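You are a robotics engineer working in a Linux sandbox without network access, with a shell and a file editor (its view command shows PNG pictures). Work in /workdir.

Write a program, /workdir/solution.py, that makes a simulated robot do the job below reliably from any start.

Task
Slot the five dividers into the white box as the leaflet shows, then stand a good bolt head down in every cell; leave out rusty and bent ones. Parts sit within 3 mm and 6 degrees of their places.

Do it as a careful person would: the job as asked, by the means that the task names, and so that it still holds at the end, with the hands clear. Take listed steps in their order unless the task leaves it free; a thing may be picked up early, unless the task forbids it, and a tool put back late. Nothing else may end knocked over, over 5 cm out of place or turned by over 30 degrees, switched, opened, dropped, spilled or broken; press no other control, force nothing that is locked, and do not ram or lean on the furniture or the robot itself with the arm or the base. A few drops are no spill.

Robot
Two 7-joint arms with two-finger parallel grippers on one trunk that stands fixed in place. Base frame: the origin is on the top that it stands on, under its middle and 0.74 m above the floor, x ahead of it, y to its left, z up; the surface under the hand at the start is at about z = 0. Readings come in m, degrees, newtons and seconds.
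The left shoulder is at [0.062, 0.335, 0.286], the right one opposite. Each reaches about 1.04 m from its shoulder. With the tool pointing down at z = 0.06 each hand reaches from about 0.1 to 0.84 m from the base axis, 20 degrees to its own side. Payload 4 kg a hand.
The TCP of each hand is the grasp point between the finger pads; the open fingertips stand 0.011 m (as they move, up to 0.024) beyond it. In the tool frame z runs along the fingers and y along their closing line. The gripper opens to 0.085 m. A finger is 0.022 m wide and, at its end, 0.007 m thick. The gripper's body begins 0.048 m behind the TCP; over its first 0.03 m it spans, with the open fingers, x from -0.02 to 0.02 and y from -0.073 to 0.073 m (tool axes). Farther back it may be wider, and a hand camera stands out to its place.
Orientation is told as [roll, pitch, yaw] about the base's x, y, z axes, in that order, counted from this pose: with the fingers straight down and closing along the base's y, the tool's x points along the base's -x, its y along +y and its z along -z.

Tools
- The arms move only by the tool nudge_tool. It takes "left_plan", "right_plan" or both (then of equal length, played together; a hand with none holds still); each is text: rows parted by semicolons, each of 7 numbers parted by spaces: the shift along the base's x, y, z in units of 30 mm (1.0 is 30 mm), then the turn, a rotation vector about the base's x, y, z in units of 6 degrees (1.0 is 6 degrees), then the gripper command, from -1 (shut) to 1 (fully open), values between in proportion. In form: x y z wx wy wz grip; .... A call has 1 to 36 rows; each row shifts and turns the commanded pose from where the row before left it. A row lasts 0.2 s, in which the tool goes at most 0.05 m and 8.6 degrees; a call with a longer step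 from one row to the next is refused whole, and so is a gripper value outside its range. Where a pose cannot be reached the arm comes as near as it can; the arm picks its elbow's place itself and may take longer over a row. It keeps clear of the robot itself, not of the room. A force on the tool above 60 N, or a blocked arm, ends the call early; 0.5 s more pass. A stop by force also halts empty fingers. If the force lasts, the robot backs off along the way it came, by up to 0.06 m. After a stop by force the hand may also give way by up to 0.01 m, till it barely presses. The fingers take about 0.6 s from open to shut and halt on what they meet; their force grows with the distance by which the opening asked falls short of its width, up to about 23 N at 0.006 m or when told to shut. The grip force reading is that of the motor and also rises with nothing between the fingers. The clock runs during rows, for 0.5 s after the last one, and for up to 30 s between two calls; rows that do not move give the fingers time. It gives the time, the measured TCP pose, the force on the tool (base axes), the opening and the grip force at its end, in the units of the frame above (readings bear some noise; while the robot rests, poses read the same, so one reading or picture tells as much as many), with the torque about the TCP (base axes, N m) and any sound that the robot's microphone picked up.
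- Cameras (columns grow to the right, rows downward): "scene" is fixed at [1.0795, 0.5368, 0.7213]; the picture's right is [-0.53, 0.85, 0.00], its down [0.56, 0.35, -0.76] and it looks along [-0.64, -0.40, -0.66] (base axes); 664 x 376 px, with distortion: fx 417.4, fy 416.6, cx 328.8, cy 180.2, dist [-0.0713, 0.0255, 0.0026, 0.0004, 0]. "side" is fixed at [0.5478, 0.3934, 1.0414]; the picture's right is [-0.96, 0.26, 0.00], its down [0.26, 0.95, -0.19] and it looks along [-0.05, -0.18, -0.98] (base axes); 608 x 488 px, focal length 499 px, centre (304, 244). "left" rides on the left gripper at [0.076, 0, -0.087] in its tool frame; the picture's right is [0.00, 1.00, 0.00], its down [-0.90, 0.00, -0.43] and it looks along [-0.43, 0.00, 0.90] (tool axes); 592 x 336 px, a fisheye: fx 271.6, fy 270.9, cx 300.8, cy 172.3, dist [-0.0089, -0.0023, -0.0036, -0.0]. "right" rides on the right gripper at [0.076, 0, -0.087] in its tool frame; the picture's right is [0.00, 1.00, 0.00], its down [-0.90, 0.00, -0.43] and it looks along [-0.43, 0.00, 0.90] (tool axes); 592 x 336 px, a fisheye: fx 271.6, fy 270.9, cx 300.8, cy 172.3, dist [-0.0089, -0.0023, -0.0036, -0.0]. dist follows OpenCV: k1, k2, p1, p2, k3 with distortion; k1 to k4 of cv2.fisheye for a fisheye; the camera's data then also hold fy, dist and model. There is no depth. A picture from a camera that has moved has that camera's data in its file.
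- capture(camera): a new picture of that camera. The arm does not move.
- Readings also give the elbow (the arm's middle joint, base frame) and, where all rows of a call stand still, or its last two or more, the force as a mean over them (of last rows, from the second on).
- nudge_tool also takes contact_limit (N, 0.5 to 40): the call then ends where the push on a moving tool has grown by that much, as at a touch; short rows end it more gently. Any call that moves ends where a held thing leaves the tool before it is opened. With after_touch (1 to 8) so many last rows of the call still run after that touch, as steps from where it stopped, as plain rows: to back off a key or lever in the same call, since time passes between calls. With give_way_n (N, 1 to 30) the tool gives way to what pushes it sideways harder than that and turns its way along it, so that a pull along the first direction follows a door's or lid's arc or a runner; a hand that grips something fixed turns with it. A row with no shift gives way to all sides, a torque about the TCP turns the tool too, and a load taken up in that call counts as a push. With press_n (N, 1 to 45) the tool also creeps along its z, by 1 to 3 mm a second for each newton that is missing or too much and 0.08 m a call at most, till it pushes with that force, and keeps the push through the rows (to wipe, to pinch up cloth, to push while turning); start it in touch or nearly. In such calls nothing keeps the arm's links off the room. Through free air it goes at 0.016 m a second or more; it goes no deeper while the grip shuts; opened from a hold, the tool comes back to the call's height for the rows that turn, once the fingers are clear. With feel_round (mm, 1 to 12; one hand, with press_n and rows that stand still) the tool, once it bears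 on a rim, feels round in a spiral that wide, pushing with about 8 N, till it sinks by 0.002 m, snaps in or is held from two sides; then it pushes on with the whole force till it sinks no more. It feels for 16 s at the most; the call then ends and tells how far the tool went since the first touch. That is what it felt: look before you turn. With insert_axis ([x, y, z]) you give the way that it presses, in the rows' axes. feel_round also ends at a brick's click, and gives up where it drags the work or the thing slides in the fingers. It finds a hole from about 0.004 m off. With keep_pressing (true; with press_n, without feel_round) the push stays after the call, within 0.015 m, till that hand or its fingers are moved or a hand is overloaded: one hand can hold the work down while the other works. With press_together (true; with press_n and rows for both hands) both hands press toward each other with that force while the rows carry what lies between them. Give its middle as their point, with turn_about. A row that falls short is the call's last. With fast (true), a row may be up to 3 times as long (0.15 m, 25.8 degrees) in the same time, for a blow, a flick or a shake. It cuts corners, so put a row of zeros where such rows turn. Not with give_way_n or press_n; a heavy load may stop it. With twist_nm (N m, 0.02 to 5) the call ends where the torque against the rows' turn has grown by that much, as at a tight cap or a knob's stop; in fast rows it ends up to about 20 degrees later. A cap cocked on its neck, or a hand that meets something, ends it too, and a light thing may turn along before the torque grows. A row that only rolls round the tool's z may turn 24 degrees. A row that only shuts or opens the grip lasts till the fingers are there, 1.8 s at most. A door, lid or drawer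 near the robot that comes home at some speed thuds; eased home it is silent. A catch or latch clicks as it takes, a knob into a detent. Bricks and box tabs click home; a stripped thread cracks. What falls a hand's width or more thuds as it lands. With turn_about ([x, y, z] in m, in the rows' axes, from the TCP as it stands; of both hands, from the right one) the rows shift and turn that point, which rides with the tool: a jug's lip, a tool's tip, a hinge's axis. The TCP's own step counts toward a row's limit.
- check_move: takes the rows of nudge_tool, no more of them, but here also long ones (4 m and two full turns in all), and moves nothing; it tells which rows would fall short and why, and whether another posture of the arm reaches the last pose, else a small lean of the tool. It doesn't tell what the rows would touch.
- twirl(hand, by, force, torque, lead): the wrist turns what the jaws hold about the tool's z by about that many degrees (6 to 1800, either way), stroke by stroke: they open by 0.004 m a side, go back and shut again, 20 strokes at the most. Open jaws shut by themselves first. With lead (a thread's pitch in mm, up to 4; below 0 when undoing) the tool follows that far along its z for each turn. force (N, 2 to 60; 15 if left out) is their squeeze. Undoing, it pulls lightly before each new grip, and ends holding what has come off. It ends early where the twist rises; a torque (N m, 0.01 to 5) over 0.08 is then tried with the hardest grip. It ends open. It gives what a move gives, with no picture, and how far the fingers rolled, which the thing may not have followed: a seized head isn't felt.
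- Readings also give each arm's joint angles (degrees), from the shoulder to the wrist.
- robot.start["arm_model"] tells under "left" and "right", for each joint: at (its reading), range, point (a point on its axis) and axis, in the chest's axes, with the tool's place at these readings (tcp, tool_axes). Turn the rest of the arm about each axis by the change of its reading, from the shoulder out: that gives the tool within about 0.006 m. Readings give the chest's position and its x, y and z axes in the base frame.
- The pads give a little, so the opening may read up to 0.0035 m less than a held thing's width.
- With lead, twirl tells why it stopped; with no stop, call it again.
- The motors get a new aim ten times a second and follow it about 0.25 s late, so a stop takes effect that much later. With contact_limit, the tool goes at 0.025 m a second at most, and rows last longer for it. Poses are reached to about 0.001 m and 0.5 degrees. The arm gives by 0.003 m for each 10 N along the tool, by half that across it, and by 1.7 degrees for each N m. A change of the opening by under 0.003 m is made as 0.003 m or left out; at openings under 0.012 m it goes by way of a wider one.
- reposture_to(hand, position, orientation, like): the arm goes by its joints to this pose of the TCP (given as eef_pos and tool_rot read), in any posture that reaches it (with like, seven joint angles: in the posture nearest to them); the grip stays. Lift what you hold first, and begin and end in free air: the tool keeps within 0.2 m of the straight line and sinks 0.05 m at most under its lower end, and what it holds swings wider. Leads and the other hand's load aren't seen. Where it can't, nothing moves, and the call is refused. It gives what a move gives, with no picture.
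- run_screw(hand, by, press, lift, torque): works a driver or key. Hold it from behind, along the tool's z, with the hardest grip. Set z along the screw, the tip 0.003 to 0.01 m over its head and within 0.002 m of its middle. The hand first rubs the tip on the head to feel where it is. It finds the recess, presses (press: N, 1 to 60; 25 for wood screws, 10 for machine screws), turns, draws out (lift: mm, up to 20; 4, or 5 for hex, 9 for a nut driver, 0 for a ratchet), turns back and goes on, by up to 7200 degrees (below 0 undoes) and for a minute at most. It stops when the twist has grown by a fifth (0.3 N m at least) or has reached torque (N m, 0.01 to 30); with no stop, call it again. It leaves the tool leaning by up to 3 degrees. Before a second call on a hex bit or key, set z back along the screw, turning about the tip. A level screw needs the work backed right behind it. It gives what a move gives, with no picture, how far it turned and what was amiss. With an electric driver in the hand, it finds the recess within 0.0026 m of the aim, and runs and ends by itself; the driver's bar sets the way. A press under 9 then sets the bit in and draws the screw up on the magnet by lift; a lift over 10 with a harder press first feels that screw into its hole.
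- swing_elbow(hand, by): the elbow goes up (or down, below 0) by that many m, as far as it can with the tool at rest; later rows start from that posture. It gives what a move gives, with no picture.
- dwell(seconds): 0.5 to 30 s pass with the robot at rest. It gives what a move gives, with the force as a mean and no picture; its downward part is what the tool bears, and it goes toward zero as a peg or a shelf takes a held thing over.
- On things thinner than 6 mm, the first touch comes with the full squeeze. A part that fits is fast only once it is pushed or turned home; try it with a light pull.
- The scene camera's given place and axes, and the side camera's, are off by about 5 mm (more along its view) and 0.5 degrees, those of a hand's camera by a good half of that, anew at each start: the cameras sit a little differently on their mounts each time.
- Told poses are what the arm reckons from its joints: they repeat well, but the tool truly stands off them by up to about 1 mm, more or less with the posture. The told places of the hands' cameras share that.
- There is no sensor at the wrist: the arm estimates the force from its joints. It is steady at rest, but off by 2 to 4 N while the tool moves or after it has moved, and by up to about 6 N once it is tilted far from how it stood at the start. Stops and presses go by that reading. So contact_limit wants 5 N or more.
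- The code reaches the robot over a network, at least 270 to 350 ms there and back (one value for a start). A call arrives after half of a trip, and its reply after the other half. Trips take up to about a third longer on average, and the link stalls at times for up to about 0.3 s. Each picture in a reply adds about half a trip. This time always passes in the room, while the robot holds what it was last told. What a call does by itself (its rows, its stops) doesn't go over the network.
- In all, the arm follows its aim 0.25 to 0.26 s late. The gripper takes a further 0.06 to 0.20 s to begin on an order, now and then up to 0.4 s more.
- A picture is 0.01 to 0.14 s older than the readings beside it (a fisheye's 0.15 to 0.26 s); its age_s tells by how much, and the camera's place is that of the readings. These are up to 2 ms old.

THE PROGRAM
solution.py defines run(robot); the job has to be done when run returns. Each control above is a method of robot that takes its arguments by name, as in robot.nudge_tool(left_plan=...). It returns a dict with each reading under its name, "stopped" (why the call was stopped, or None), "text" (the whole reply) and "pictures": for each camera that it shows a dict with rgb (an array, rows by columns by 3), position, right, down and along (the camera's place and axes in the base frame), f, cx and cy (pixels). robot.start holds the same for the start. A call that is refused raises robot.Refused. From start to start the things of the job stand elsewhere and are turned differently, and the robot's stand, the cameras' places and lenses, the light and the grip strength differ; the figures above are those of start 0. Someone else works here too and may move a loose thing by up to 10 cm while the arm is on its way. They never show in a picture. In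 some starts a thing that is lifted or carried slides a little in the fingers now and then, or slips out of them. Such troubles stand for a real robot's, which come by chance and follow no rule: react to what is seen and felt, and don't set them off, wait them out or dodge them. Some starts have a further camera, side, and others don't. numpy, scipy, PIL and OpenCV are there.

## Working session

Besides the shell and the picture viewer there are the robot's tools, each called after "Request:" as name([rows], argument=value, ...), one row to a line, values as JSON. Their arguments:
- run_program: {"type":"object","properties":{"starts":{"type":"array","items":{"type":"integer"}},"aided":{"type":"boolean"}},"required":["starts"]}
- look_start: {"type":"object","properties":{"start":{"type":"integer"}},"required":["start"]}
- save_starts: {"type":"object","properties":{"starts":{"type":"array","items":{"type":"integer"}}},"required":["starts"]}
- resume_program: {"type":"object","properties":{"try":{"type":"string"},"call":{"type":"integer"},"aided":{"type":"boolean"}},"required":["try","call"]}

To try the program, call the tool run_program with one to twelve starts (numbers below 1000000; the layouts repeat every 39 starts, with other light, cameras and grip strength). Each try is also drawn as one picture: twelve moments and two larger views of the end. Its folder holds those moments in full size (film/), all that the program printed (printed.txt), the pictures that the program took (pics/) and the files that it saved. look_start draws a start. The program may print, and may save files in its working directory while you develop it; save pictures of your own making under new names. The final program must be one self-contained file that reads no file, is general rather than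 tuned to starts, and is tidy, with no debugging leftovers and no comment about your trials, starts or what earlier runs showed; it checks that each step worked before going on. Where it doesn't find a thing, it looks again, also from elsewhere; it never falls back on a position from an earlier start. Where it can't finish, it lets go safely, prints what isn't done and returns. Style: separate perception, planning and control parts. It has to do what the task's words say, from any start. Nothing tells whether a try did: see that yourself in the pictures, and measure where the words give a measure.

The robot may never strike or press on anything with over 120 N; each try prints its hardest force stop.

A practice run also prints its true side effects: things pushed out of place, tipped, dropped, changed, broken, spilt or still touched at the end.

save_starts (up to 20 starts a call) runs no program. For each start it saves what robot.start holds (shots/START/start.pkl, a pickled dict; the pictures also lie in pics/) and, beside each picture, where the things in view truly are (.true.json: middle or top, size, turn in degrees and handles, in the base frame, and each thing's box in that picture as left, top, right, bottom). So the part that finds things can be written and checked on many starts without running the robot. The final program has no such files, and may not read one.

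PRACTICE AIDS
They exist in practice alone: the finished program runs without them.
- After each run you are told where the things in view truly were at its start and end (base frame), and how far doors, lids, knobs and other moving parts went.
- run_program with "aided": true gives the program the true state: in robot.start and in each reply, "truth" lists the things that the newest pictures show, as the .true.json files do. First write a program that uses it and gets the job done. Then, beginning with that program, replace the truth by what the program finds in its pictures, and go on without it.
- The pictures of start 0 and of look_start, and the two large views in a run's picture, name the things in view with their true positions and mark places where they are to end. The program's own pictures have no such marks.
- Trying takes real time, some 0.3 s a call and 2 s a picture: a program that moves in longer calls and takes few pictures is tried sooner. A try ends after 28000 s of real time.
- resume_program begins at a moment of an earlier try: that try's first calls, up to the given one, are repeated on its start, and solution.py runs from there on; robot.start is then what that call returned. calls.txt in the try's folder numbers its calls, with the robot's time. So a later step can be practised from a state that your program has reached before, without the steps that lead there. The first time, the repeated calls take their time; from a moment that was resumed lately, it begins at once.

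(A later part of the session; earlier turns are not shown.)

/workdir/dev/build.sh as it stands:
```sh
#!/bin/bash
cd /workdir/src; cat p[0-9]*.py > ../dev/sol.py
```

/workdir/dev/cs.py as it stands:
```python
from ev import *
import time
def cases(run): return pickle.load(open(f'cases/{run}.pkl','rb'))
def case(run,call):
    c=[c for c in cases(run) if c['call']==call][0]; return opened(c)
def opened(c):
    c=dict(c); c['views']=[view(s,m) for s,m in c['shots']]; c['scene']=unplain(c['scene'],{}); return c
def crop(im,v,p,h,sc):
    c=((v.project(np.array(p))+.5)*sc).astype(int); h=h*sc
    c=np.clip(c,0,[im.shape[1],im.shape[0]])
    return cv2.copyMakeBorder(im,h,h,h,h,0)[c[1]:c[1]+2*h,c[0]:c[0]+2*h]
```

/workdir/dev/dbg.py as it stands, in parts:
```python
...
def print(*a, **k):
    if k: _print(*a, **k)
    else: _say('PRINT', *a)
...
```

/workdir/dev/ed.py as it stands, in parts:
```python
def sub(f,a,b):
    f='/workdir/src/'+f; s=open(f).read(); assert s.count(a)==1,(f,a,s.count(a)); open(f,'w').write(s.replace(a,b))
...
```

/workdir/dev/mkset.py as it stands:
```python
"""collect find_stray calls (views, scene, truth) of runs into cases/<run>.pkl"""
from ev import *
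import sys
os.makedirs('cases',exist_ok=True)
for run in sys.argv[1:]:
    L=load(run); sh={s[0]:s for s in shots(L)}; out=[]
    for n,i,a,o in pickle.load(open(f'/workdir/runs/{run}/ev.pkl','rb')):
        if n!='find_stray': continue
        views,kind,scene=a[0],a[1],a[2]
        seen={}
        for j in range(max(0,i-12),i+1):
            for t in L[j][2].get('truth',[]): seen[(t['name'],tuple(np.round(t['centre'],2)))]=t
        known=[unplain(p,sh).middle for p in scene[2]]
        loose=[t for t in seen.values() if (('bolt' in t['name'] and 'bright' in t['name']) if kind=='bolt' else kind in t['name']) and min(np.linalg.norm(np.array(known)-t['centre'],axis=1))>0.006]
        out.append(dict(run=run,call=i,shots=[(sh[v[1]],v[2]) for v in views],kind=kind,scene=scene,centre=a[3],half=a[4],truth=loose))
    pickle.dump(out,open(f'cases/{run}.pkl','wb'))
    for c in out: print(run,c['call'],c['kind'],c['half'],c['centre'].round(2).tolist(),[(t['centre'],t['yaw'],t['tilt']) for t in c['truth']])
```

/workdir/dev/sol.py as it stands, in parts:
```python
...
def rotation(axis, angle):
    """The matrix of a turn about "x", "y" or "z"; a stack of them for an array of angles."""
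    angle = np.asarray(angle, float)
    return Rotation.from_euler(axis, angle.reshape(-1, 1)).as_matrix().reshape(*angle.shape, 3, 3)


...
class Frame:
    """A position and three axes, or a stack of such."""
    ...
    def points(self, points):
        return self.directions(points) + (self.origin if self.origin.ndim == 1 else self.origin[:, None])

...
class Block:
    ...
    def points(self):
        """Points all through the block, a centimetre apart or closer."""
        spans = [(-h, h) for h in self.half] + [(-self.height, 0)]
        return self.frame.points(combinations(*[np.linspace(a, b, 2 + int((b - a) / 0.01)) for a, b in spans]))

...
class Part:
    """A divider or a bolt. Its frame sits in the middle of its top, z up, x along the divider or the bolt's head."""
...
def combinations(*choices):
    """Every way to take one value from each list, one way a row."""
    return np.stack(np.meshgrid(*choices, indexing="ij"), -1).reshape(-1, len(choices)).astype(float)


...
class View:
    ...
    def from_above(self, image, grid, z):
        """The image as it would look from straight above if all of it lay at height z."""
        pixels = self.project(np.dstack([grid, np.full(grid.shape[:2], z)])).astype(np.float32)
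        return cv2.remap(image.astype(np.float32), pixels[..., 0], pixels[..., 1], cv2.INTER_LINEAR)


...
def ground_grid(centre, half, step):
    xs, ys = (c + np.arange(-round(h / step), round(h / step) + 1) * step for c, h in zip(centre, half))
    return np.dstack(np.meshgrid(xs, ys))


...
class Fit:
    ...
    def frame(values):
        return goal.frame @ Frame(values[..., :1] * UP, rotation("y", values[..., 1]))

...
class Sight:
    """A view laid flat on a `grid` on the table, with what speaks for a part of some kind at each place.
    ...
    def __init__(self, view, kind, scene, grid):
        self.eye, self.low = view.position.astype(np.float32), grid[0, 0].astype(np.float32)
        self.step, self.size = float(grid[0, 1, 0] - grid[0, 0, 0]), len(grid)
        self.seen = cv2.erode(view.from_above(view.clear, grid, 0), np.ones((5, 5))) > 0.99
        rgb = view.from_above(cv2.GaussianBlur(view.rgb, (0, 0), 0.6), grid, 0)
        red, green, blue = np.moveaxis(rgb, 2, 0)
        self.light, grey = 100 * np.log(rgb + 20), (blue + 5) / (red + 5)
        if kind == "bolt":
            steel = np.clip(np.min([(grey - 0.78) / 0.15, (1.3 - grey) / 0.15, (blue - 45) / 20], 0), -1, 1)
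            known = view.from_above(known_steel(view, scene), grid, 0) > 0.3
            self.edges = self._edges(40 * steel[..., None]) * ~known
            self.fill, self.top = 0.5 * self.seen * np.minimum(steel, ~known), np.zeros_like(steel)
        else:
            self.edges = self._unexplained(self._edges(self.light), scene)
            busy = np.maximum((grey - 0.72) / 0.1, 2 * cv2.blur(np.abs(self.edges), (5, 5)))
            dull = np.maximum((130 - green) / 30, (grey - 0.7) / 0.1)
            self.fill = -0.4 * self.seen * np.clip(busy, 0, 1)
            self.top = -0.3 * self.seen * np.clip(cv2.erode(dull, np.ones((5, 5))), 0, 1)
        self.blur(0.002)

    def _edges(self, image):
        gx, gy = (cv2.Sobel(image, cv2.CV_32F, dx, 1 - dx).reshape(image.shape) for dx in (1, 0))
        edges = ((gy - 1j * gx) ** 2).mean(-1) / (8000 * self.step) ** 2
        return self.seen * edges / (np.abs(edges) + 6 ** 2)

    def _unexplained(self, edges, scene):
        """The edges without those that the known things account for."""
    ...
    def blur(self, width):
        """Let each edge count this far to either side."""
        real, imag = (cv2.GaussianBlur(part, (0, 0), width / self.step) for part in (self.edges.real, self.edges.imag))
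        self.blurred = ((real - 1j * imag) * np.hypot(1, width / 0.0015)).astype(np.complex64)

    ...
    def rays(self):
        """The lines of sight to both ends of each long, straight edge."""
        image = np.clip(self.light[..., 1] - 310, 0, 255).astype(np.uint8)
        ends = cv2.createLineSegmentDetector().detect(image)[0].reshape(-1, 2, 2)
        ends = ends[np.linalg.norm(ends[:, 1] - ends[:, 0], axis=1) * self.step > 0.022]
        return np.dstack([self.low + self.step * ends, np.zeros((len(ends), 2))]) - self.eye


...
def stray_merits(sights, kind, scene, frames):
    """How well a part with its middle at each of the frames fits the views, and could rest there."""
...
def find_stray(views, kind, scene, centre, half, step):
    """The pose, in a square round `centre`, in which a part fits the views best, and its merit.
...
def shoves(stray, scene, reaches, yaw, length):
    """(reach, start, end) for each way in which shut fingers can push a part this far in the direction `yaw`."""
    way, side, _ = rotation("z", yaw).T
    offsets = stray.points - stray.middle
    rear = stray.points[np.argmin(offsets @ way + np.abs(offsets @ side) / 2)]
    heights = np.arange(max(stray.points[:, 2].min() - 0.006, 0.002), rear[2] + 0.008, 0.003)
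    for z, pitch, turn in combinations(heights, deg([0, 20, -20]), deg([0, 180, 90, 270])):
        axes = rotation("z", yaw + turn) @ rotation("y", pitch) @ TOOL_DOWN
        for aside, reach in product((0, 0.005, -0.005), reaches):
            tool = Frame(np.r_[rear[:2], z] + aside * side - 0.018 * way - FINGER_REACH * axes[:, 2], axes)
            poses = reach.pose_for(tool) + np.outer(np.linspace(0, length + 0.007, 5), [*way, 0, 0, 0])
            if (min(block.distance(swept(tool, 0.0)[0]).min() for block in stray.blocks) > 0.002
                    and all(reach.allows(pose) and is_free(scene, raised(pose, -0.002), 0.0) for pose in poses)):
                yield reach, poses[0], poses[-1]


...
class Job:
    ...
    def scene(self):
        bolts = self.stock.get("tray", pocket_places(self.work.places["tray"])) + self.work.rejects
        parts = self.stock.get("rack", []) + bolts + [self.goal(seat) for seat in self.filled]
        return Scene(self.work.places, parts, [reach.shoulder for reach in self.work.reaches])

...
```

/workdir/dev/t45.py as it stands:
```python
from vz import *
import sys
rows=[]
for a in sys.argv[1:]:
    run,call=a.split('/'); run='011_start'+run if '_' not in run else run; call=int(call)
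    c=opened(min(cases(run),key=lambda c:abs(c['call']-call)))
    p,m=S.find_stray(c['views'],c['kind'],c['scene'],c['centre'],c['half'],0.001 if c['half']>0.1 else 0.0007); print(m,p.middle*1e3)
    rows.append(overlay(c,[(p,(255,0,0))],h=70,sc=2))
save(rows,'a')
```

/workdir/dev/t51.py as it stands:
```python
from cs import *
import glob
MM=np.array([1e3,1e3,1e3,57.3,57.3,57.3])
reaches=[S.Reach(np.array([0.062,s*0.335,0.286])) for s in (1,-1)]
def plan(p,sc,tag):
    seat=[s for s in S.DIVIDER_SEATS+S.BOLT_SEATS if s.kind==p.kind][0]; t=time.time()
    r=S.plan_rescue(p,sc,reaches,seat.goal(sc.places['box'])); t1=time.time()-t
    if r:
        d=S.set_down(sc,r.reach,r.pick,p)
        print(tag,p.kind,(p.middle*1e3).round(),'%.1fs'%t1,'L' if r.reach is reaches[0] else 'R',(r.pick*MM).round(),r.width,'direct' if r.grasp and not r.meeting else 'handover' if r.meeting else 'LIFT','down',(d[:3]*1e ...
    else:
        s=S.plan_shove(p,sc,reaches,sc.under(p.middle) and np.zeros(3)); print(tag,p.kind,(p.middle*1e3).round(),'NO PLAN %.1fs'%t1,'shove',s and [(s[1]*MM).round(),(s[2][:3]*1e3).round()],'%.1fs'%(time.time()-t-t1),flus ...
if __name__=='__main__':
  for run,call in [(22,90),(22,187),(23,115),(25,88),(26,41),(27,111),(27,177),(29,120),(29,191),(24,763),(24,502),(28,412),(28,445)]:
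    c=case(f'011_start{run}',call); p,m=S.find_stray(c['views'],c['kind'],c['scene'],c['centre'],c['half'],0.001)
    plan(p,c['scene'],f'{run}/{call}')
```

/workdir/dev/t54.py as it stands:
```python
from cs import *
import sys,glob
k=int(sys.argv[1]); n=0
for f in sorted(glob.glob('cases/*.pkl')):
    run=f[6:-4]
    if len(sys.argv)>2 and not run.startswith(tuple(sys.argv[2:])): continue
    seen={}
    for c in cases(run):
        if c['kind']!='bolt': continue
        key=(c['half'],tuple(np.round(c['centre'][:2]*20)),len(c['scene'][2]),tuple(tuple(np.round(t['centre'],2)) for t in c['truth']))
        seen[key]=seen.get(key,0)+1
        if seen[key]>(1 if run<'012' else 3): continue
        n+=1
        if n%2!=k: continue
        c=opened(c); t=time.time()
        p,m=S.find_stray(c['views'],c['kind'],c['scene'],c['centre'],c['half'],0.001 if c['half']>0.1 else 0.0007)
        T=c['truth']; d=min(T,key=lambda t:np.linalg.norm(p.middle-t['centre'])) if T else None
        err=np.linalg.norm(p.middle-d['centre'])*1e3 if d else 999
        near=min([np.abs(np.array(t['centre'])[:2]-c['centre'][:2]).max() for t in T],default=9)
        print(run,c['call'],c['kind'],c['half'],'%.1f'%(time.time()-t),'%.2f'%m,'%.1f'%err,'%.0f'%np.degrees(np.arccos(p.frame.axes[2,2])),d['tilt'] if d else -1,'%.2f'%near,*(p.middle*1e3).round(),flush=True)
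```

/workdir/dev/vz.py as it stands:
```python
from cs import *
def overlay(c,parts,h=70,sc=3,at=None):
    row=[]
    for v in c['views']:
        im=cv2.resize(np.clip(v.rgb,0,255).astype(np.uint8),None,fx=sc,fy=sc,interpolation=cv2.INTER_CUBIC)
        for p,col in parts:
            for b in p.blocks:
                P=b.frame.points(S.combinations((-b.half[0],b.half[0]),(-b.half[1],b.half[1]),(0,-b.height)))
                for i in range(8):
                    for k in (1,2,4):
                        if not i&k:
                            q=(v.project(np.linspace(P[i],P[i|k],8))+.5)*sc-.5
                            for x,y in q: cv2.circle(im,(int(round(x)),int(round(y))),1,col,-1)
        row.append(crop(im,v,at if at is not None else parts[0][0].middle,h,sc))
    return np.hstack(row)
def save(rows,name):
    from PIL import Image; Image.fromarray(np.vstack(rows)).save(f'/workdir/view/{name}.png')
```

View /workdir/view/a.png

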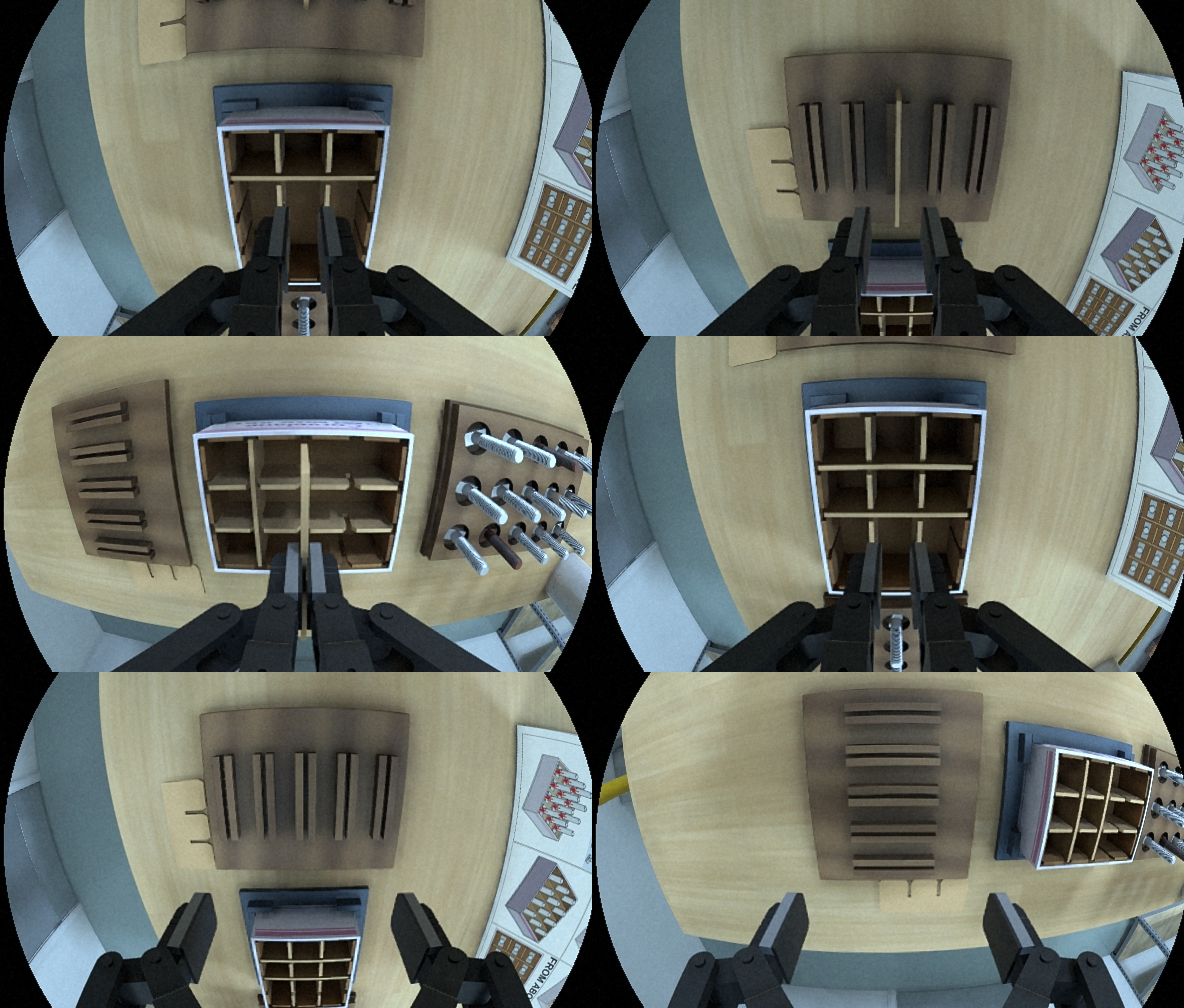

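```bash
cd /workdir/dev; python mkset.py 016_start8 016_start5 > /dev/null; python t45.py 016_start8/569 016_start8/907 016_start8/981; for r in ../runs/012_* ../runs/014_* ../runs/009_*; do grep -h "STOP.*held thing\|STOP.*left the tool" $r/log.txt | sed "s/STOP.*: //; s/^/$(basename $r) /" | cut -c1-130; done | sed 's/the held thing[^[]*//' | awk '{print $1,$2,$(NF-8),$(NF-7),$(NF-6)}' | head -40
```

```text
1.0596671027268463 [245.3 238.7  29.5]
0.9556904234320218 [215.2 231.6  30.8]
1.0938424244980616 [199.6 136.   30.2]
012_start24 [60] [0.569, -0.2369, 0.1376]
012_start24 [379] [0.5713, 0.1278, 0.1484]
012_start24 [408] [0.5217, 0.1741, 0.1792]
012_start26 [105] [0.5755, 0.2032, 0.179]
012_start27 [40] [0.5217, 0.1543, 0.1412]
012_start27 [120] [0.7603, 0.2481, 0.1279]
012_start27 [162] [0.755, 0.1771, 0.128]
012_start27 [175] [0.7581, 0.1763, 0.1279]
012_start28 [95] [0.5995, -0.1077, 0.1335]
012_start28 [237] [0.2443, 0.1373, 0.1476]
014_start30 [283] [0.4702, 0.2283, 0.1438]
014_start32 [155] [0.3715, 0.1701, 0.1397]
014_start32 [325] [0.234, 0.22, 0.1386]
014_start32 [368] [0.3781, 0.1404, 0.2184]
014_start33 [249] [0.1897, 0.2193, 0.1704]
014_start34 [89] [0.7545, 0.1459, 0.1421]
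014_start34 [143] [0.1865, 0.1193, 0.1447]
014_start34 [212] [0.2795, 0.219, 0.1492]
014_start35 [24] [0.602, 0.1685, 0.1423]
009_start12 [238] [0.2765, 0.1228, 0.1793]
009_start12 [263] [0.4185, 0.1657, 0.1789]
009_start17 [165] [0.3728, 0.1185, 0.1439]
009_start18 [66] [0.7509, 0.2374, 0.1426]
009_start18 [105] [0.7477, 0.1655, 0.1278]
009_start2 [85] [0.737, 0.1632, 0.1425]
009_start21 [166] [0.5197, 0.3205, 0.1435]
009_start21 [237] [0.5204, 0.2281, 0.1785]
009_start5 [73] [0.724, 0.2034, 0.1247]
009_start5 [181] [0.2796, 0.1685, 0.1438]
009_start5 [298] [0.467, 0.1693, 0.1789]
009_start9 [90] [0.7304, 0.1697, 0.1286]
```

View /workdir/view/a.png

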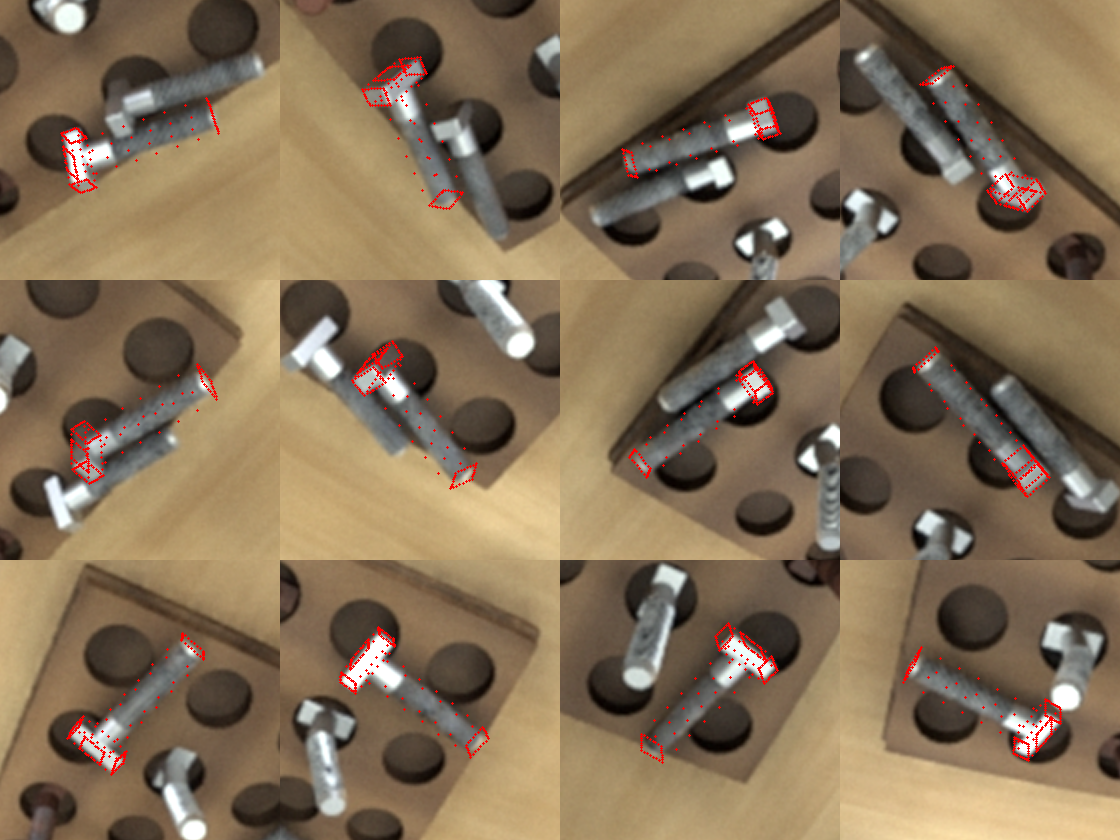

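```bash
cd /workdir/dev; ls cases; cat tb.sh; cat > t60.py <<'E'
from cs import *
import glob,sys
# merit at the true pose for dividers lying flat
for f in sorted(glob.glob('cases/*.pkl')):
    run=f[6:-4]
    for c in cases(run):
        if c['kind']=='bolt': continue
        T=[t for t in c['truth'] if t['tilt']>80 and t['centre'][2]<0.02]
        if T: print(run,c['call'],c['kind'],c['half'],c['centre'].round(2).tolist(),[(t['centre'],t['yaw'],t['tilt']) for t in T])
E
python t60.py | awk '!s[$1 $2 $5 $6]++' | cut -c1-130 | head -50
cd /workdir; python - <<'E'
import cv2,numpy as np,glob
fs=sorted(glob.glob('shots/*/pics/*scene.png'))
print(len(fs))
ims=[cv2.resize(cv2.imread(f),(166,94)) for f in fs[:42]]
while len(ims)%7: ims.append(ims[0]*0)
cv2.imwrite('view/a.png',np.vstack([np.hstack(ims[i:i+7]) for i in range(0,len(ims),7)]))
E
```

```text
011_start22.pkl
011_start23.pkl
011_start24.pkl
011_start25.pkl
011_start26.pkl
011_start27.pkl
011_start28.pkl
011_start29.pkl
012_start22.pkl
012_start23.pkl
012_start24.pkl
012_start25.pkl
012_start27.pkl
012_start28.pkl
012_start29.pkl
013_start26.pkl
014_start32.pkl
014_start33.pkl
014_start34.pkl
014_start35.pkl
015_start0.pkl
015_start1.pkl
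015_start3.pkl
015_start36.pkl
015_start37.pkl
015_start38.pkl
016_start5.pkl
016_start8.pkl
export OMP_NUM_THREADS=1 OPENBLAS_NUM_THREADS=1
python3 t54.py 0 "$@" > o1.txt & python3 t54.py 1 "$@" > o2.txt; wait
python3 - <<'P'
import numpy as np
R=sorted([l.split() for f in('o1.txt','o2.txt') for l in open(f)],key=lambda x:(x[0],int(x[1])))
hit=[x for x in R if float(x[6])<6]; miss=[x for x in R if float(x[6])>=6]
print('n',len(R),'time',np.mean([float(x[4]) for x in R]).round(1),'hits',len(hit),'merit',np.percentile([float(x[5]) for x in hit],[0,10,50,100]),'err',np.percentile([float(x[6]) for x in hit],[50,90,100]),'tilt err',np.percentile([abs(float(x[7])-float(x[8])) for x in hit],[50,90,100]))
print(' weak hits:'); [print('  ',*x) for x in sorted(hit,key=lambda x:float(x[5]))[:6]]
print(' top misses:'); [print('  ',*x) for x in sorted(miss,key=lambda x:-float(x[5]))[:6]]
print(' missed though near:'); [print('  ',*x) for x in miss if float(x[9])<0.6*float(x[3])]
P
011_start22 179 short 0.2 [0.47, -0.14, 0.06] [([0.564, -0.095, 0.01], 105.0, 109)]
011_start22 187 short 0.09 [0.55, -0.1, 0.03] [([0.564, -0.095, 0.01], 105.0, 109)]
011_start22 195 short 0.2 [0.47, 0.08, 0.06] [([0.564, -0.095, 0.01], 105.0, 109)]
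011_start22 204 short 0.09 [0.55, -0.07, 0.06] [([0.564, -0.095, 0.01], 105.0, 109)]
011_start22 214 short 0.2 [0.46, 0.32, 0.06] [([0.564, -0.095, 0.01], 105.0, 109)]
011_start22 223 short 0.09 [0.4, 0.38, 0.05] [([0.564, -0.095, 0.01], 105.0, 109)]
011_start27 103 short 0.2 [0.76, 0.18, 0.06] [([0.668, 0.232, 0.011], 167.0, 89)]
011_start27 111 short 0.09 [0.7, 0.23, 0.03] [([0.668, 0.232, 0.011], 167.0, 89)]
014_start35 54 long 0.2 [0.75, 0.17, 0.06] [([0.688, 0.117, 0.018], -170.0, 90)]
014_start35 62 long 0.2 [0.52, 0.17, 0.06] [([0.688, 0.117, 0.018], -170.0, 90)]
014_start35 71 long 0.2 [0.28, 0.17, 0.06] [([0.688, 0.117, 0.018], -170.0, 90)]
014_start35 79 long 0.08 [0.69, 0.12, 0.02] [([0.688, 0.117, 0.018], -170.0, 90)]
016_start5 102 short 0.2 [0.72, 0.17, 0.06] [([0.692, 0.29, 0.002], 179.0, 90)]
016_start5 102 short 0.2 [0.52, 0.17, 0.06] [([0.692, 0.29, 0.002], 179.0, 90)]
016_start5 102 short 0.2 [0.28, 0.17, 0.06] [([0.692, 0.29, 0.002], 179.0, 90)]
016_start5 110 short 0.08 [0.73, 0.26, 0.04] [([0.692, 0.29, 0.002], 179.0, 90)]
016_start5 110 short 0.2 [0.72, 0.17, 0.06] [([0.692, 0.29, 0.002], 179.0, 90)]
016_start5 110 short 0.2 [0.52, 0.17, 0.06] [([0.692, 0.29, 0.002], 179.0, 90)]
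016_start5 110 short 0.2 [0.28, 0.17, 0.06] [([0.692, 0.29, 0.002], 179.0, 90)]
016_start5 119 short 0.08 [0.73, 0.07, 0.04] [([0.692, 0.29, 0.002], 179.0, 90)]
016_start5 119 short 0.2 [0.72, 0.17, 0.06] [([0.692, 0.29, 0.002], 179.0, 90)]
016_start5 119 short 0.2 [0.52, 0.17, 0.06] [([0.692, 0.29, 0.002], 179.0, 90)]
016_start5 119 short 0.2 [0.28, 0.17, 0.06] [([0.692, 0.29, 0.002], 179.0, 90)]
016_start5 128 short 0.08 [0.68, 0.15, 0.06] [([0.692, 0.29, 0.002], 179.0, 90)]
016_start5 128 short 0.2 [0.72, 0.17, 0.06] [([0.692, 0.29, 0.002], 179.0, 90)]
016_start5 128 short 0.2 [0.52, 0.17, 0.06] [([0.692, 0.29, 0.002], 179.0, 90)]
016_start5 128 short 0.2 [0.28, 0.17, 0.06] [([0.692, 0.29, 0.002], 179.0, 90)]
016_start5 212 short 0.2 [0.72, 0.17, 0.06] [([0.692, 0.29, 0.002], 179.0, 90)]
016_start5 212 short 0.2 [0.52, 0.17, 0.06] [([0.692, 0.29, 0.002], 179.0, 90)]
016_start5 212 short 0.2 [0.28, 0.17, 0.06] [([0.692, 0.29, 0.002], 179.0, 90)]
016_start5 220 short 0.08 [0.73, 0.14, 0.06] [([0.692, 0.29, 0.002], 179.0, 90)]
016_start5 220 short 0.2 [0.72, 0.17, 0.06] [([0.692, 0.29, 0.002], 179.0, 90)]
016_start5 220 short 0.2 [0.52, 0.17, 0.06] [([0.692, 0.29, 0.002], 179.0, 90)]
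016_start5 220 short 0.2 [0.28, 0.17, 0.06] [([0.692, 0.29, 0.002], 179.0, 90)]
016_start5 229 short 0.08 [0.51, 0.15, 0.09] [([0.692, 0.29, 0.002], 179.0, 90)]
016_start5 229 short 0.2 [0.72, 0.17, 0.06] [([0.692, 0.29, 0.002], 179.0, 90)]
016_start5 229 short 0.2 [0.52, 0.17, 0.06] [([0.692, 0.29, 0.002], 179.0, 90)]
016_start5 229 short 0.2 [0.28, 0.17, 0.06] [([0.692, 0.29, 0.002], 179.0, 90)]
016_start5 238 short 0.08 [0.71, 0.11, 0.1] [([0.692, 0.29, 0.002], 179.0, 90)]
016_start5 238 short 0.2 [0.72, 0.17, 0.06] [([0.692, 0.29, 0.002], 179.0, 90)]
016_start5 238 short 0.2 [0.52, 0.17, 0.06] [([0.692, 0.29, 0.002], 179.0, 90)]
016_start5 238 short 0.2 [0.28, 0.17, 0.06] [([0.692, 0.29, 0.002], 179.0, 90)]
016_start5 287 short 0.2 [0.72, 0.17, 0.06] [([0.692, 0.29, 0.002], 179.0, 90)]
016_start5 287 short 0.2 [0.52, 0.17, 0.06] [([0.692, 0.29, 0.002], 179.0, 90)]
016_start5 287 short 0.2 [0.28, 0.17, 0.06] [([0.692, 0.29, 0.002], 179.0, 90)]
016_start5 295 short 0.08 [0.73, 0.14, 0.06] [([0.692, 0.29, 0.002], 179.0, 90)]
016_start5 295 short 0.2 [0.72, 0.17, 0.06] [([0.692, 0.29, 0.002], 179.0, 90)]
016_start5 295 short 0.2 [0.52, 0.17, 0.06] [([0.692, 0.29, 0.002], 179.0, 90)]
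016_start5 295 short 0.2 [0.28, 0.17, 0.06] [([0.692, 0.29, 0.002], 179.0, 90)]
016_start5 304 short 0.08 [0.51, 0.15, 0.08] [([0.692, 0.29, 0.002], 179.0, 90)]
39
```

View /workdir/view/a.png

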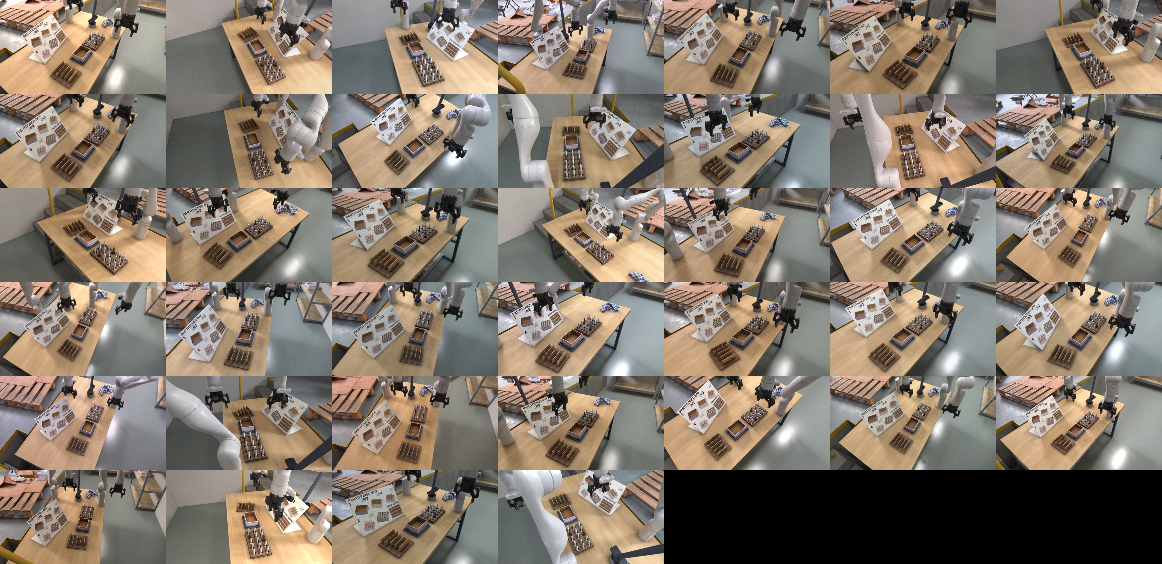

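```bash
cd /workdir/dev; cat > t61.py <<'E'
from vz import *
import sys
rows=[]
C=cases('016_start5')
for call,half,x in ((102,0.2,0.72),(110,0.08,None),(212,0.2,0.72)):
    c=opened([c for c in C if c['call']==call and c['half']==half and (x is None or abs(c['centre'][0]-x)<0.02)][0])
    grid=S.ground_grid((0.692,0.28),(0.075,0.05),0.0005)
    r1=[];r2=[]
    for v in c['views']:
        rgb=v.from_above(v.rgb,grid,0.003); r1.append(np.clip(rgb,0,255).astype(np.uint8))
        L=100*np.log(cv2.GaussianBlur(rgb,(0,0),2)+20); ch=L[...,0]-L[...,1]
        r2.append(np.repeat(np.clip(128+(ch-np.median(ch))*20,0,255).astype(np.uint8)[...,None],3,2))
    rows+= [np.hstack(r1)]+([np.hstack(r2)] if call!=212 else [])
    for fl in (0,1):
      for rx in (1,-1):
        ax=S.rotation('z',np.radians(179+180*fl))@S.rotation('x',rx*np.pi/2)
        sights=[S.Sight(v,'short',c['scene'],S.ground_grid((0.69,0.29),(0.2,0.2),0.001)) for v in c['views']]
        for s in sights: s.blur(0.0007)
        G=S.combinations(*[np.linspace(-.002,.002,5)]*2,[0])
        print(call,S.stray_merits(sights,'short',c['scene'],S.Frame(G+[0.692,0.29,0.0015],np.tile(ax,(len(G),1,1)))).max().round(2),end='; ')
    print()
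save(rows,'a')
E
python t61.py
```

```text
102 0.11; 102 0.03; 102 0.03; 102 0.11; 
110 0.19; 110 0.05; 110 0.05; 110 0.19; 
212 0.18; 212 0.07; 212 0.07; 212 0.18; 
```

View /workdir/view/a.png

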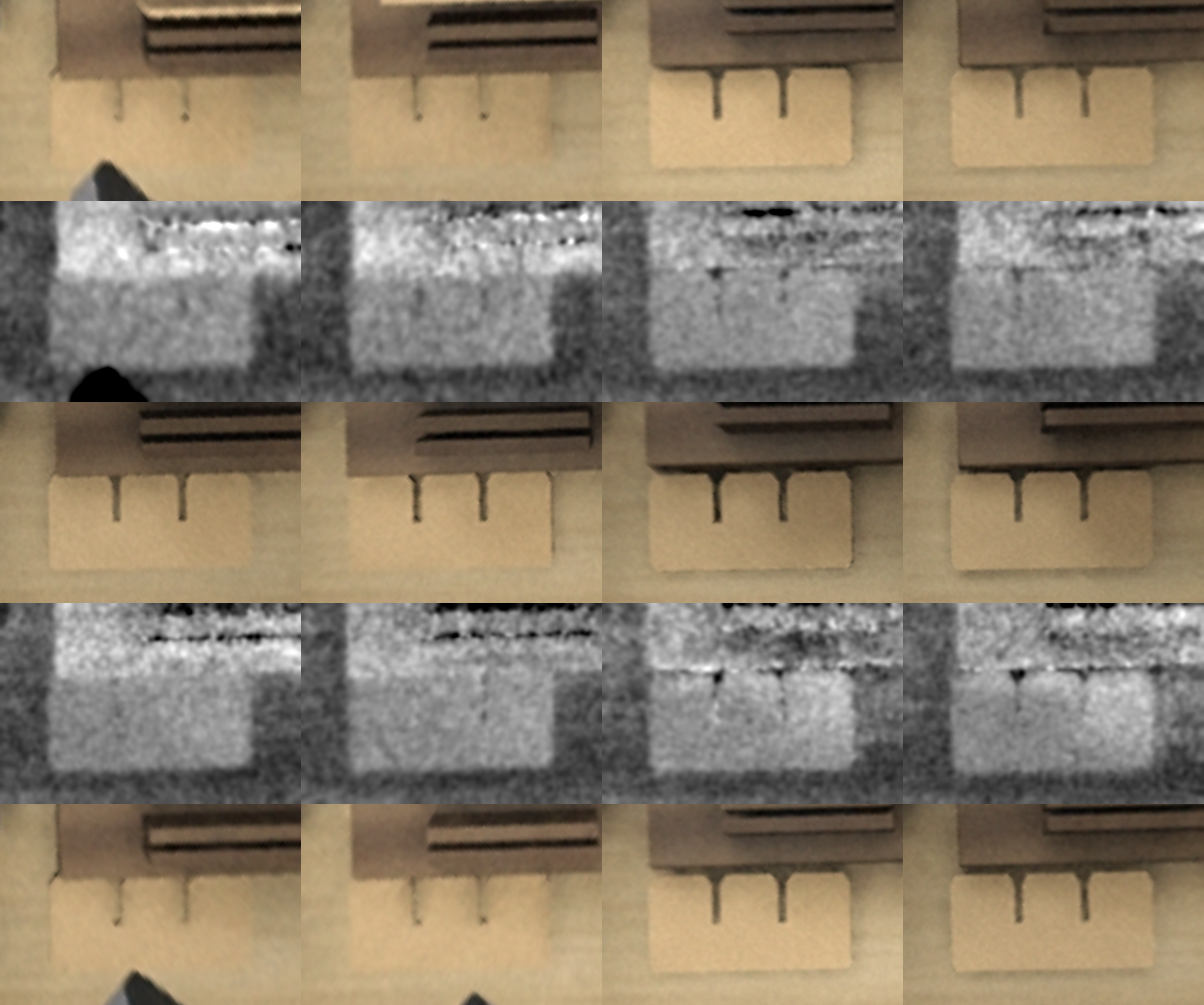

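```bash
cd /workdir/dev; cat t54.py; cat ed.py; cat ev.py | head -40; python mkset.py 016_start38 016_start0 016_start32 016_start34 | grep -v bolt | cut -c1-120 | awk '!s[$1 $2]++' | head -20
```

```text
from cs import *
import sys,glob
k=int(sys.argv[1]); n=0
for f in sorted(glob.glob('cases/*.pkl')):
    run=f[6:-4]
    if len(sys.argv)>2 and not run.startswith(tuple(sys.argv[2:])): continue
    seen={}
    for c in cases(run):
        if c['kind']!='bolt': continue
        key=(c['half'],tuple(np.round(c['centre'][:2]*20)),len(c['scene'][2]),tuple(tuple(np.round(t['centre'],2)) for t in c['truth']))
        seen[key]=seen.get(key,0)+1
        if seen[key]>(1 if run<'012' else 3): continue
        n+=1
        if n%2!=k: continue
        c=opened(c); t=time.time()
        p,m=S.find_stray(c['views'],c['kind'],c['scene'],c['centre'],c['half'],0.001 if c['half']>0.1 else 0.0007)
        T=c['truth']; d=min(T,key=lambda t:np.linalg.norm(p.middle-t['centre'])) if T else None
        err=np.linalg.norm(p.middle-d['centre'])*1e3 if d else 999
        near=min([np.abs(np.array(t['centre'])[:2]-c['centre'][:2]).max() for t in T],default=9)
        print(run,c['call'],c['kind'],c['half'],'%.1f'%(time.time()-t),'%.2f'%m,'%.1f'%err,'%.0f'%np.degrees(np.arccos(p.frame.axes[2,2])),d['tilt'] if d else -1,'%.2f'%near,*(p.middle*1e3).round(),flush=True)
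def sub(f,a,b):
    f='/workdir/src/'+f; s=open(f).read(); assert s.count(a)==1,(f,a,s.count(a)); open(f,'w').write(s.replace(a,b))
def cut(f,a,b,new=''):
    f='/workdir/src/'+f; s=open(f).read(); i=s.index(a); j=s.index(b,i) if b else len(s); open(f,'w').write(s[:i]+new+s[j:])
p0,p1,p2,p3,p4,p5,p6='p0_head.py p1_view.py p2_fit.py p3a_parts.py p4a_plan.py p5_arm.py p6_job.py'.split()
p3b='p3b_stray.py'
p4b='p4b_rescue.py'
from logs import *
import os
def unplain(x,sh):
    if isinstance(x,tuple) and x and isinstance(x[0],str):
        if x[0]=='view': return view(sh[x[1]],x[2]) if x[1] in sh else None
        if x[0]=='part': return S.Part(x[1],S.Frame(x[2],x[3]))
        if x[0]=='frame': return S.Frame(x[1],x[2])
        if x[0]=='scene': return S.Scene(x[1],unplain(x[2],sh),x[3])
        if x[0]=='reach': return S.Reach(x[1])
        if x[0]=='fit': return S.Fit(*x[1:])
    if isinstance(x,list): return [unplain(y,sh) for y in x]
    return x
def events(run,*names,L=None):
    L=L or load(run); sh={s[0]:s for s in shots(L)}
    for n,i,a,o in pickle.load(open(f'/workdir/runs/{run}/ev.pkl','rb')):
        if n in names: yield n,i,unplain(a,sh),unplain(o,sh)
def raw(run,*names):
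    """(name, call, shot, mount, other args, out) without building views"""
    L=load(run); sh={s[0]:s for s in shots(L)}
    return [(n,i,sh[a[0][1]],a[0][2],a[1:],o) for n,i,a,o in pickle.load(open(f'/workdir/runs/{run}/ev.pkl','rb')) if n in names]
MM=np.array([1e3,1e3,1e3,57.3,57.3,57.3])
def rel(a,b):
    if a is None: return None
    r=b.frame.inverse()@a.frame; r=r@S.level((0,0,S.wrap(r.yaw,np.pi)-r.yaw))
    return np.r_[r.origin,S.Rotation.from_matrix(r.axes).as_rotvec()]*MM
np.set_printoptions(precision=1,suppress=True,linewidth=200)
def label(im,t):
    im=np.ascontiguousarray(im); cv2.putText(im,t,(3,12),0,0.45,(255,255,0),1); return im
```

```bash
cd /workdir/dev; sed "s/if c\['kind'\]!='bolt': continue/if c['kind']=='bolt': continue/; s/(1 if run<'012' else 3)/(1 if run<'016' else 2)/; s/np.round(c\['centre'\]\[:2\]\*20)/np.round(c['centre'][:2]*10)/" t54.py > t62.py; sed 's/t54/t62/g' tb.sh > td.sh; chmod +x td.sh; time bash td.sh; cat o1.txt o2.txt > base_div.txt
```

```text
n 106 time 2.5 hits 47 merit [0.17  0.282 0.45  0.77 ] err [1.5  2.34 3.  ] tilt err [1. 4. 7.]
 weak hits:
   011_start29 200 short 0.2 2.4 0.17 3.0 89 90 0.25 528.0 170.0 64.0
   011_start26 49 long 0.2 3.0 0.20 1.7 9 9 0.14 666.0 156.0 42.0
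   011_start23 123 short 0.2 2.5 0.22 1.3 1 0 0.17 698.0 179.0 48.0
   011_start22 98 short 0.2 2.7 0.26 2.1 1 0 0.18 531.0 -105.0 48.0
   011_start25 188 short 0.2 2.7 0.27 0.8 53 52 0.21 535.0 -185.0 39.0
   011_start22 195 short 0.2 2.8 0.29 2.8 111 109 0.17 565.0 -95.0 12.0
 top misses:
   011_start25 324 short 0.2 2.4 0.22 207.3 22 52 0.21 560.0 19.0 38.0
   015_start3 93 short 0.2 2.5 0.19 88.5 53 0 0.19 702.0 161.0 65.0
   016_start5 119 short 0.2 2.4 0.16 148.5 134 90 0.17 683.0 155.0 63.0
   016_start5 212 short 0.2 2.4 0.16 167.1 46 90 0.12 734.0 139.0 60.0
   016_start5 476 short 0.08 2.3 0.16 126.1 57 90 0.08 726.0 189.0 70.0
   015_start3 102 short 0.2 2.5 0.15 240.9 134 0 0.43 479.0 177.0 38.0
 missed though near:
   016_start5 110 short 0.08 2.3 0.02 81.4 156 90 0.04 743.0 247.0 48.0
real	2m16.490s
user	4m24.035s
sys	0m3.771s
```

```bash
cd /workdir/dev; cp -r ../src src_old8; python - <<'E'
from ed import *
sub(p3b,'''        self.light, grey = 100 * np.log(rgb + 20), (blue + 5) / (red + 5)
''','''        light, grey = 100 * np.log(rgb + 20), (blue + 5) / (red + 5)
''')
sub(p3b,'''            self.edges = self._unexplained(self._edges(self.light), scene)
            busy = np.maximum((grey - 0.72) / 0.1, 2 * cv2.blur(np.abs(self.edges), (5, 5)))
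''','''            tint = 12 * cv2.GaussianBlur(light[..., 0] - light[..., 1], (0, 0), 0.0012 / self.step)
            plain = self._edges(light)
            faint = self._edges(tint[..., None]) * (cv2.erode(green, np.ones((7, 7))) > 120)
            self.images = [light[..., 1] - 310, 2 * (tint - np.median(tint)) + 128]
            self.edges = self._unexplained(np.where(np.abs(faint) > np.abs(plain), faint, plain), scene)
            busy = np.maximum((grey - 0.72) / 0.1, 2 * cv2.blur(np.abs(self._unexplained(plain, scene)), (5, 5)))
''')
sub(p3b,'''        image = np.clip(self.light[..., 1] - 310, 0, 255).astype(np.uint8)
        ends = cv2.createLineSegmentDetector().detect(image)[0].reshape(-1, 2, 2)
''','''        images = np.clip(self.images, 0, 255).astype(np.uint8)
        ends = np.vstack([cv2.createLineSegmentDetector().detect(image)[0] for image in images]).reshape(-1, 2, 2)
''')
E
./build.sh; time bash td.sh;  cat o1.txt o2.txt | grep 016_start5 | sort -k2 -n
```

```text
n 106 time 3.0 hits 59 merit [0.19  0.296 0.44  0.77 ] err [1.4 2.3 3.4] tilt err [ 1.  5. 12.]
 weak hits:
   011_start29 200 short 0.2 3.1 0.19 2.3 87 90 0.25 527.0 170.0 64.0
   011_start26 49 long 0.2 3.5 0.21 3.1 9 9 0.14 666.0 157.0 41.0
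   011_start23 123 short 0.2 3.2 0.22 1.3 1 0 0.17 698.0 179.0 48.0
   012_start27 70 long 0.2 3.4 0.24 1.1 24 24 0.23 529.0 154.0 61.0
   011_start22 98 short 0.2 3.2 0.27 2.0 2 0 0.18 532.0 -105.0 48.0
   011_start25 188 short 0.2 3.0 0.28 1.1 52 52 0.21 535.0 -185.0 39.0
 top misses:
   011_start25 206 short 0.2 3.1 0.28 655.2 4 52 0.46 595.0 466.0 23.0
   016_start5 238 short 0.2 2.9 0.27 202.2 153 90 0.12 494.0 317.0 36.0
   011_start25 324 short 0.2 3.0 0.22 207.3 22 52 0.21 560.0 19.0 38.0
   015_start3 102 short 0.2 3.0 0.21 307.8 38 0 0.43 503.0 21.0 21.0
   016_start5 212 short 0.2 3.4 0.21 33.2 92 90 0.17 659.0 292.0 3.0
   011_start25 215 short 0.09 2.8 0.20 647.2 178 52 0.53 380.0 442.0 26.0
 missed though near:
016_start5 102 short 0.2 2.9 0.34 2.4 102 90 0.12 691.0 290.0 4.0
016_start5 102 short 0.2 3.0 0.18 684.6 93 90 0.41 9.0 274.0 52.0
016_start5 102 short 0.2 3.1 0.33 2.1 95 90 0.17 691.0 289.0 3.0
016_start5 110 short 0.08 2.7 0.37 0.9 94 90 0.04 691.0 290.0 2.0
016_start5 110 short 0.2 3.0 0.16 34.2 6 90 0.12 697.0 311.0 28.0
016_start5 110 short 0.2 3.0 0.18 684.6 93 90 0.41 9.0 274.0 52.0
016_start5 110 short 0.2 3.1 0.17 39.3 14 90 0.17 703.0 318.0 28.0
016_start5 119 short 0.08 2.8 0.08 148.4 137 90 0.22 723.0 150.0 42.0
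016_start5 119 short 0.2 3.0 0.16 33.4 175 90 0.12 691.0 311.0 28.0
016_start5 119 short 0.2 3.0 0.18 684.6 93 90 0.41 9.0 274.0 52.0
016_start5 119 short 0.2 3.1 0.17 38.1 13 90 0.17 691.0 318.0 28.0
016_start5 128 short 0.08 2.5 0.12 157.9 47 90 0.14 599.0 217.0 106.0
016_start5 128 short 0.2 2.9 0.16 33.5 175 90 0.12 691.0 311.0 28.0
016_start5 128 short 0.2 3.1 0.18 684.6 93 90 0.41 9.0 274.0 52.0
016_start5 128 short 0.2 3.2 0.17 39.3 14 90 0.17 703.0 318.0 28.0
016_start5 212 short 0.2 3.1 0.17 679.0 86 90 0.41 15.0 273.0 50.0
016_start5 212 short 0.2 3.1 0.39 2.0 97 90 0.12 691.0 290.0 4.0
016_start5 212 short 0.2 3.4 0.21 33.2 92 90 0.17 659.0 292.0 3.0
016_start5 220 short 0.08 2.9 0.11 46.3 64 90 0.15 726.0 261.0 14.0
016_start5 220 short 0.2 3.3 0.17 679.0 86 90 0.41 15.0 273.0 50.0
016_start5 220 short 0.2 3.4 0.40 1.4 96 90 0.12 691.0 290.0 3.0
016_start5 220 short 0.2 3.6 0.32 1.0 93 90 0.17 691.0 289.0 2.0
016_start5 229 short 0.08 3.1 0.10 252.8 159 90 0.18 544.0 103.0 86.0
016_start5 229 short 0.2 3.0 0.17 679.3 87 90 0.41 15.0 273.0 49.0
016_start5 229 short 0.2 3.2 0.40 1.4 95 90 0.12 691.0 290.0 3.0
016_start5 229 short 0.2 3.3 0.32 1.1 92 90 0.17 691.0 289.0 2.0
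016_start5 238 short 0.08 2.6 0.09 114.6 53 90 0.18 681.0 186.0 49.0
016_start5 238 short 0.2 2.8 0.17 679.3 87 90 0.41 15.0 273.0 49.0
016_start5 238 short 0.2 2.9 0.27 202.2 153 90 0.12 494.0 317.0 36.0
016_start5 238 short 0.2 3.0 0.32 1.1 93 90 0.17 691.0 289.0 2.0
016_start5 295 short 0.08 2.6 0.12 45.6 63 90 0.15 725.0 261.0 14.0
016_start5 304 short 0.08 2.9 0.14 205.9 43 90 0.18 488.0 269.0 20.0
016_start5 410 short 0.08 2.8 0.14 245.9 129 90 0.18 494.0 166.0 79.0
016_start5 476 short 0.08 2.8 0.46 0.5 93 90 0.08 692.0 290.0 2.0
016_start5 532 short 0.08 2.8 0.15 239.5 65 90 0.18 522.0 154.0 101.0
016_start5 540 short 0.08 2.7 0.12 43.9 62 90 0.14 723.0 262.0 14.0
016_start5 549 short 0.08 2.6 0.07 205.8 175 90 0.19 738.0 136.0 130.0
real	2m42.102s
user	5m16.404s
sys	0m3.699s
```

```bash
cd /workdir/dev; python - <<'E'
from ed import *
sub(p4b,"max(stray.points[:, 2].min() - 0.006, 0.002)","max(stray.points[:, 2].min() - 0.006, 0.0007)")
E
./build.sh; cat > t63.py <<'E'
from t51 import *
np.set_printoptions(precision=0,suppress=True)
C=cases('016_start5')
for call in (110,476):
    c=opened([c for c in C if c['call']==call and c['half']<0.1][0])
    p,m=S.find_stray(c['views'],c['kind'],c['scene'],c['centre'],c['half'],0.0007)
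    plan(p,c['scene'],f'{call} {m:.2f}')
    for sh in ([0,0.03,0],[-0.06,0,0],[-0.1,0,0]):
        plan(S.Part(p.kind,S.Frame(p.top+sh,p.frame.axes)),c['scene'],'moved')
E
python t63.py; cat res.py
```

```text
110 0.37 short [691. 290.   2.] NO PLAN 0.2s shove [array([ 622.,  281.,   25.,    0.,    0., -181.]), array([689., 280.,  25.])] 0.8s
moved short [691. 320.   2.] NO PLAN 0.2s shove [array([ 622.,  311.,   25.,    0.,    0., -271.]), array([689., 310.,  25.])] 1.3s
moved short [631. 290.   2.] NO PLAN 0.2s shove [array([ 563.,  286.,   25.,    0.,    0., -271.]), array([630., 285.,  25.])] 0.9s
moved short [591. 290.   2.] NO PLAN 0.3s shove [array([ 660.,  293.,   25.,    0.,    0., -271.]), array([593., 294.,  25.])] 2.0s
476 0.46 short [692. 290.   2.] NO PLAN 0.2s shove [array([ 623.,  296.,   25.,    0.,    0., -271.]), array([690., 295.,  25.])] 0.7s
moved short [692. 320.   2.] NO PLAN 0.2s shove [array([623., 318.,  29.,   0.,  20., -91.]), array([690., 317.,  29.])] 2.0s
moved short [632. 290.   2.] NO PLAN 0.2s shove [array([ 563.,  296.,   25.,    0.,    0., -271.]), array([630., 295.,  25.])] 1.0s
moved short [592. 290.   2.] NO PLAN 0.3s shove [array([ 660.,  284.,   25.,    0.,    0., -181.]), array([593., 285.,  25.])] 2.2s

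# ---- development only: replay an earlier try's replies, then go on live
class _Replay:
    def __init__(s, robot, run, n):
        s._r = robot; s._log = _pickle.load(open(f'/workdir/runs/{run}/log.pkl', 'rb'))[:n + 1]; s.start = s._log[0][2]; s._i = 0
    def __getattr__(s, n):
        f = getattr(s._r, n)
        if not callable(f) or n == 'Refused': return f
        def call(**k):
            s._i += 1
            if s._i < len(s._log):
                assert s._log[s._i][0] == n, (s._i, n, s._log[s._i][0])
                return s._log[s._i][2]
            return f(**k)
        return call
_run2 = run
def run(robot): _run2(_Replay(robot, *_RESUME))
```

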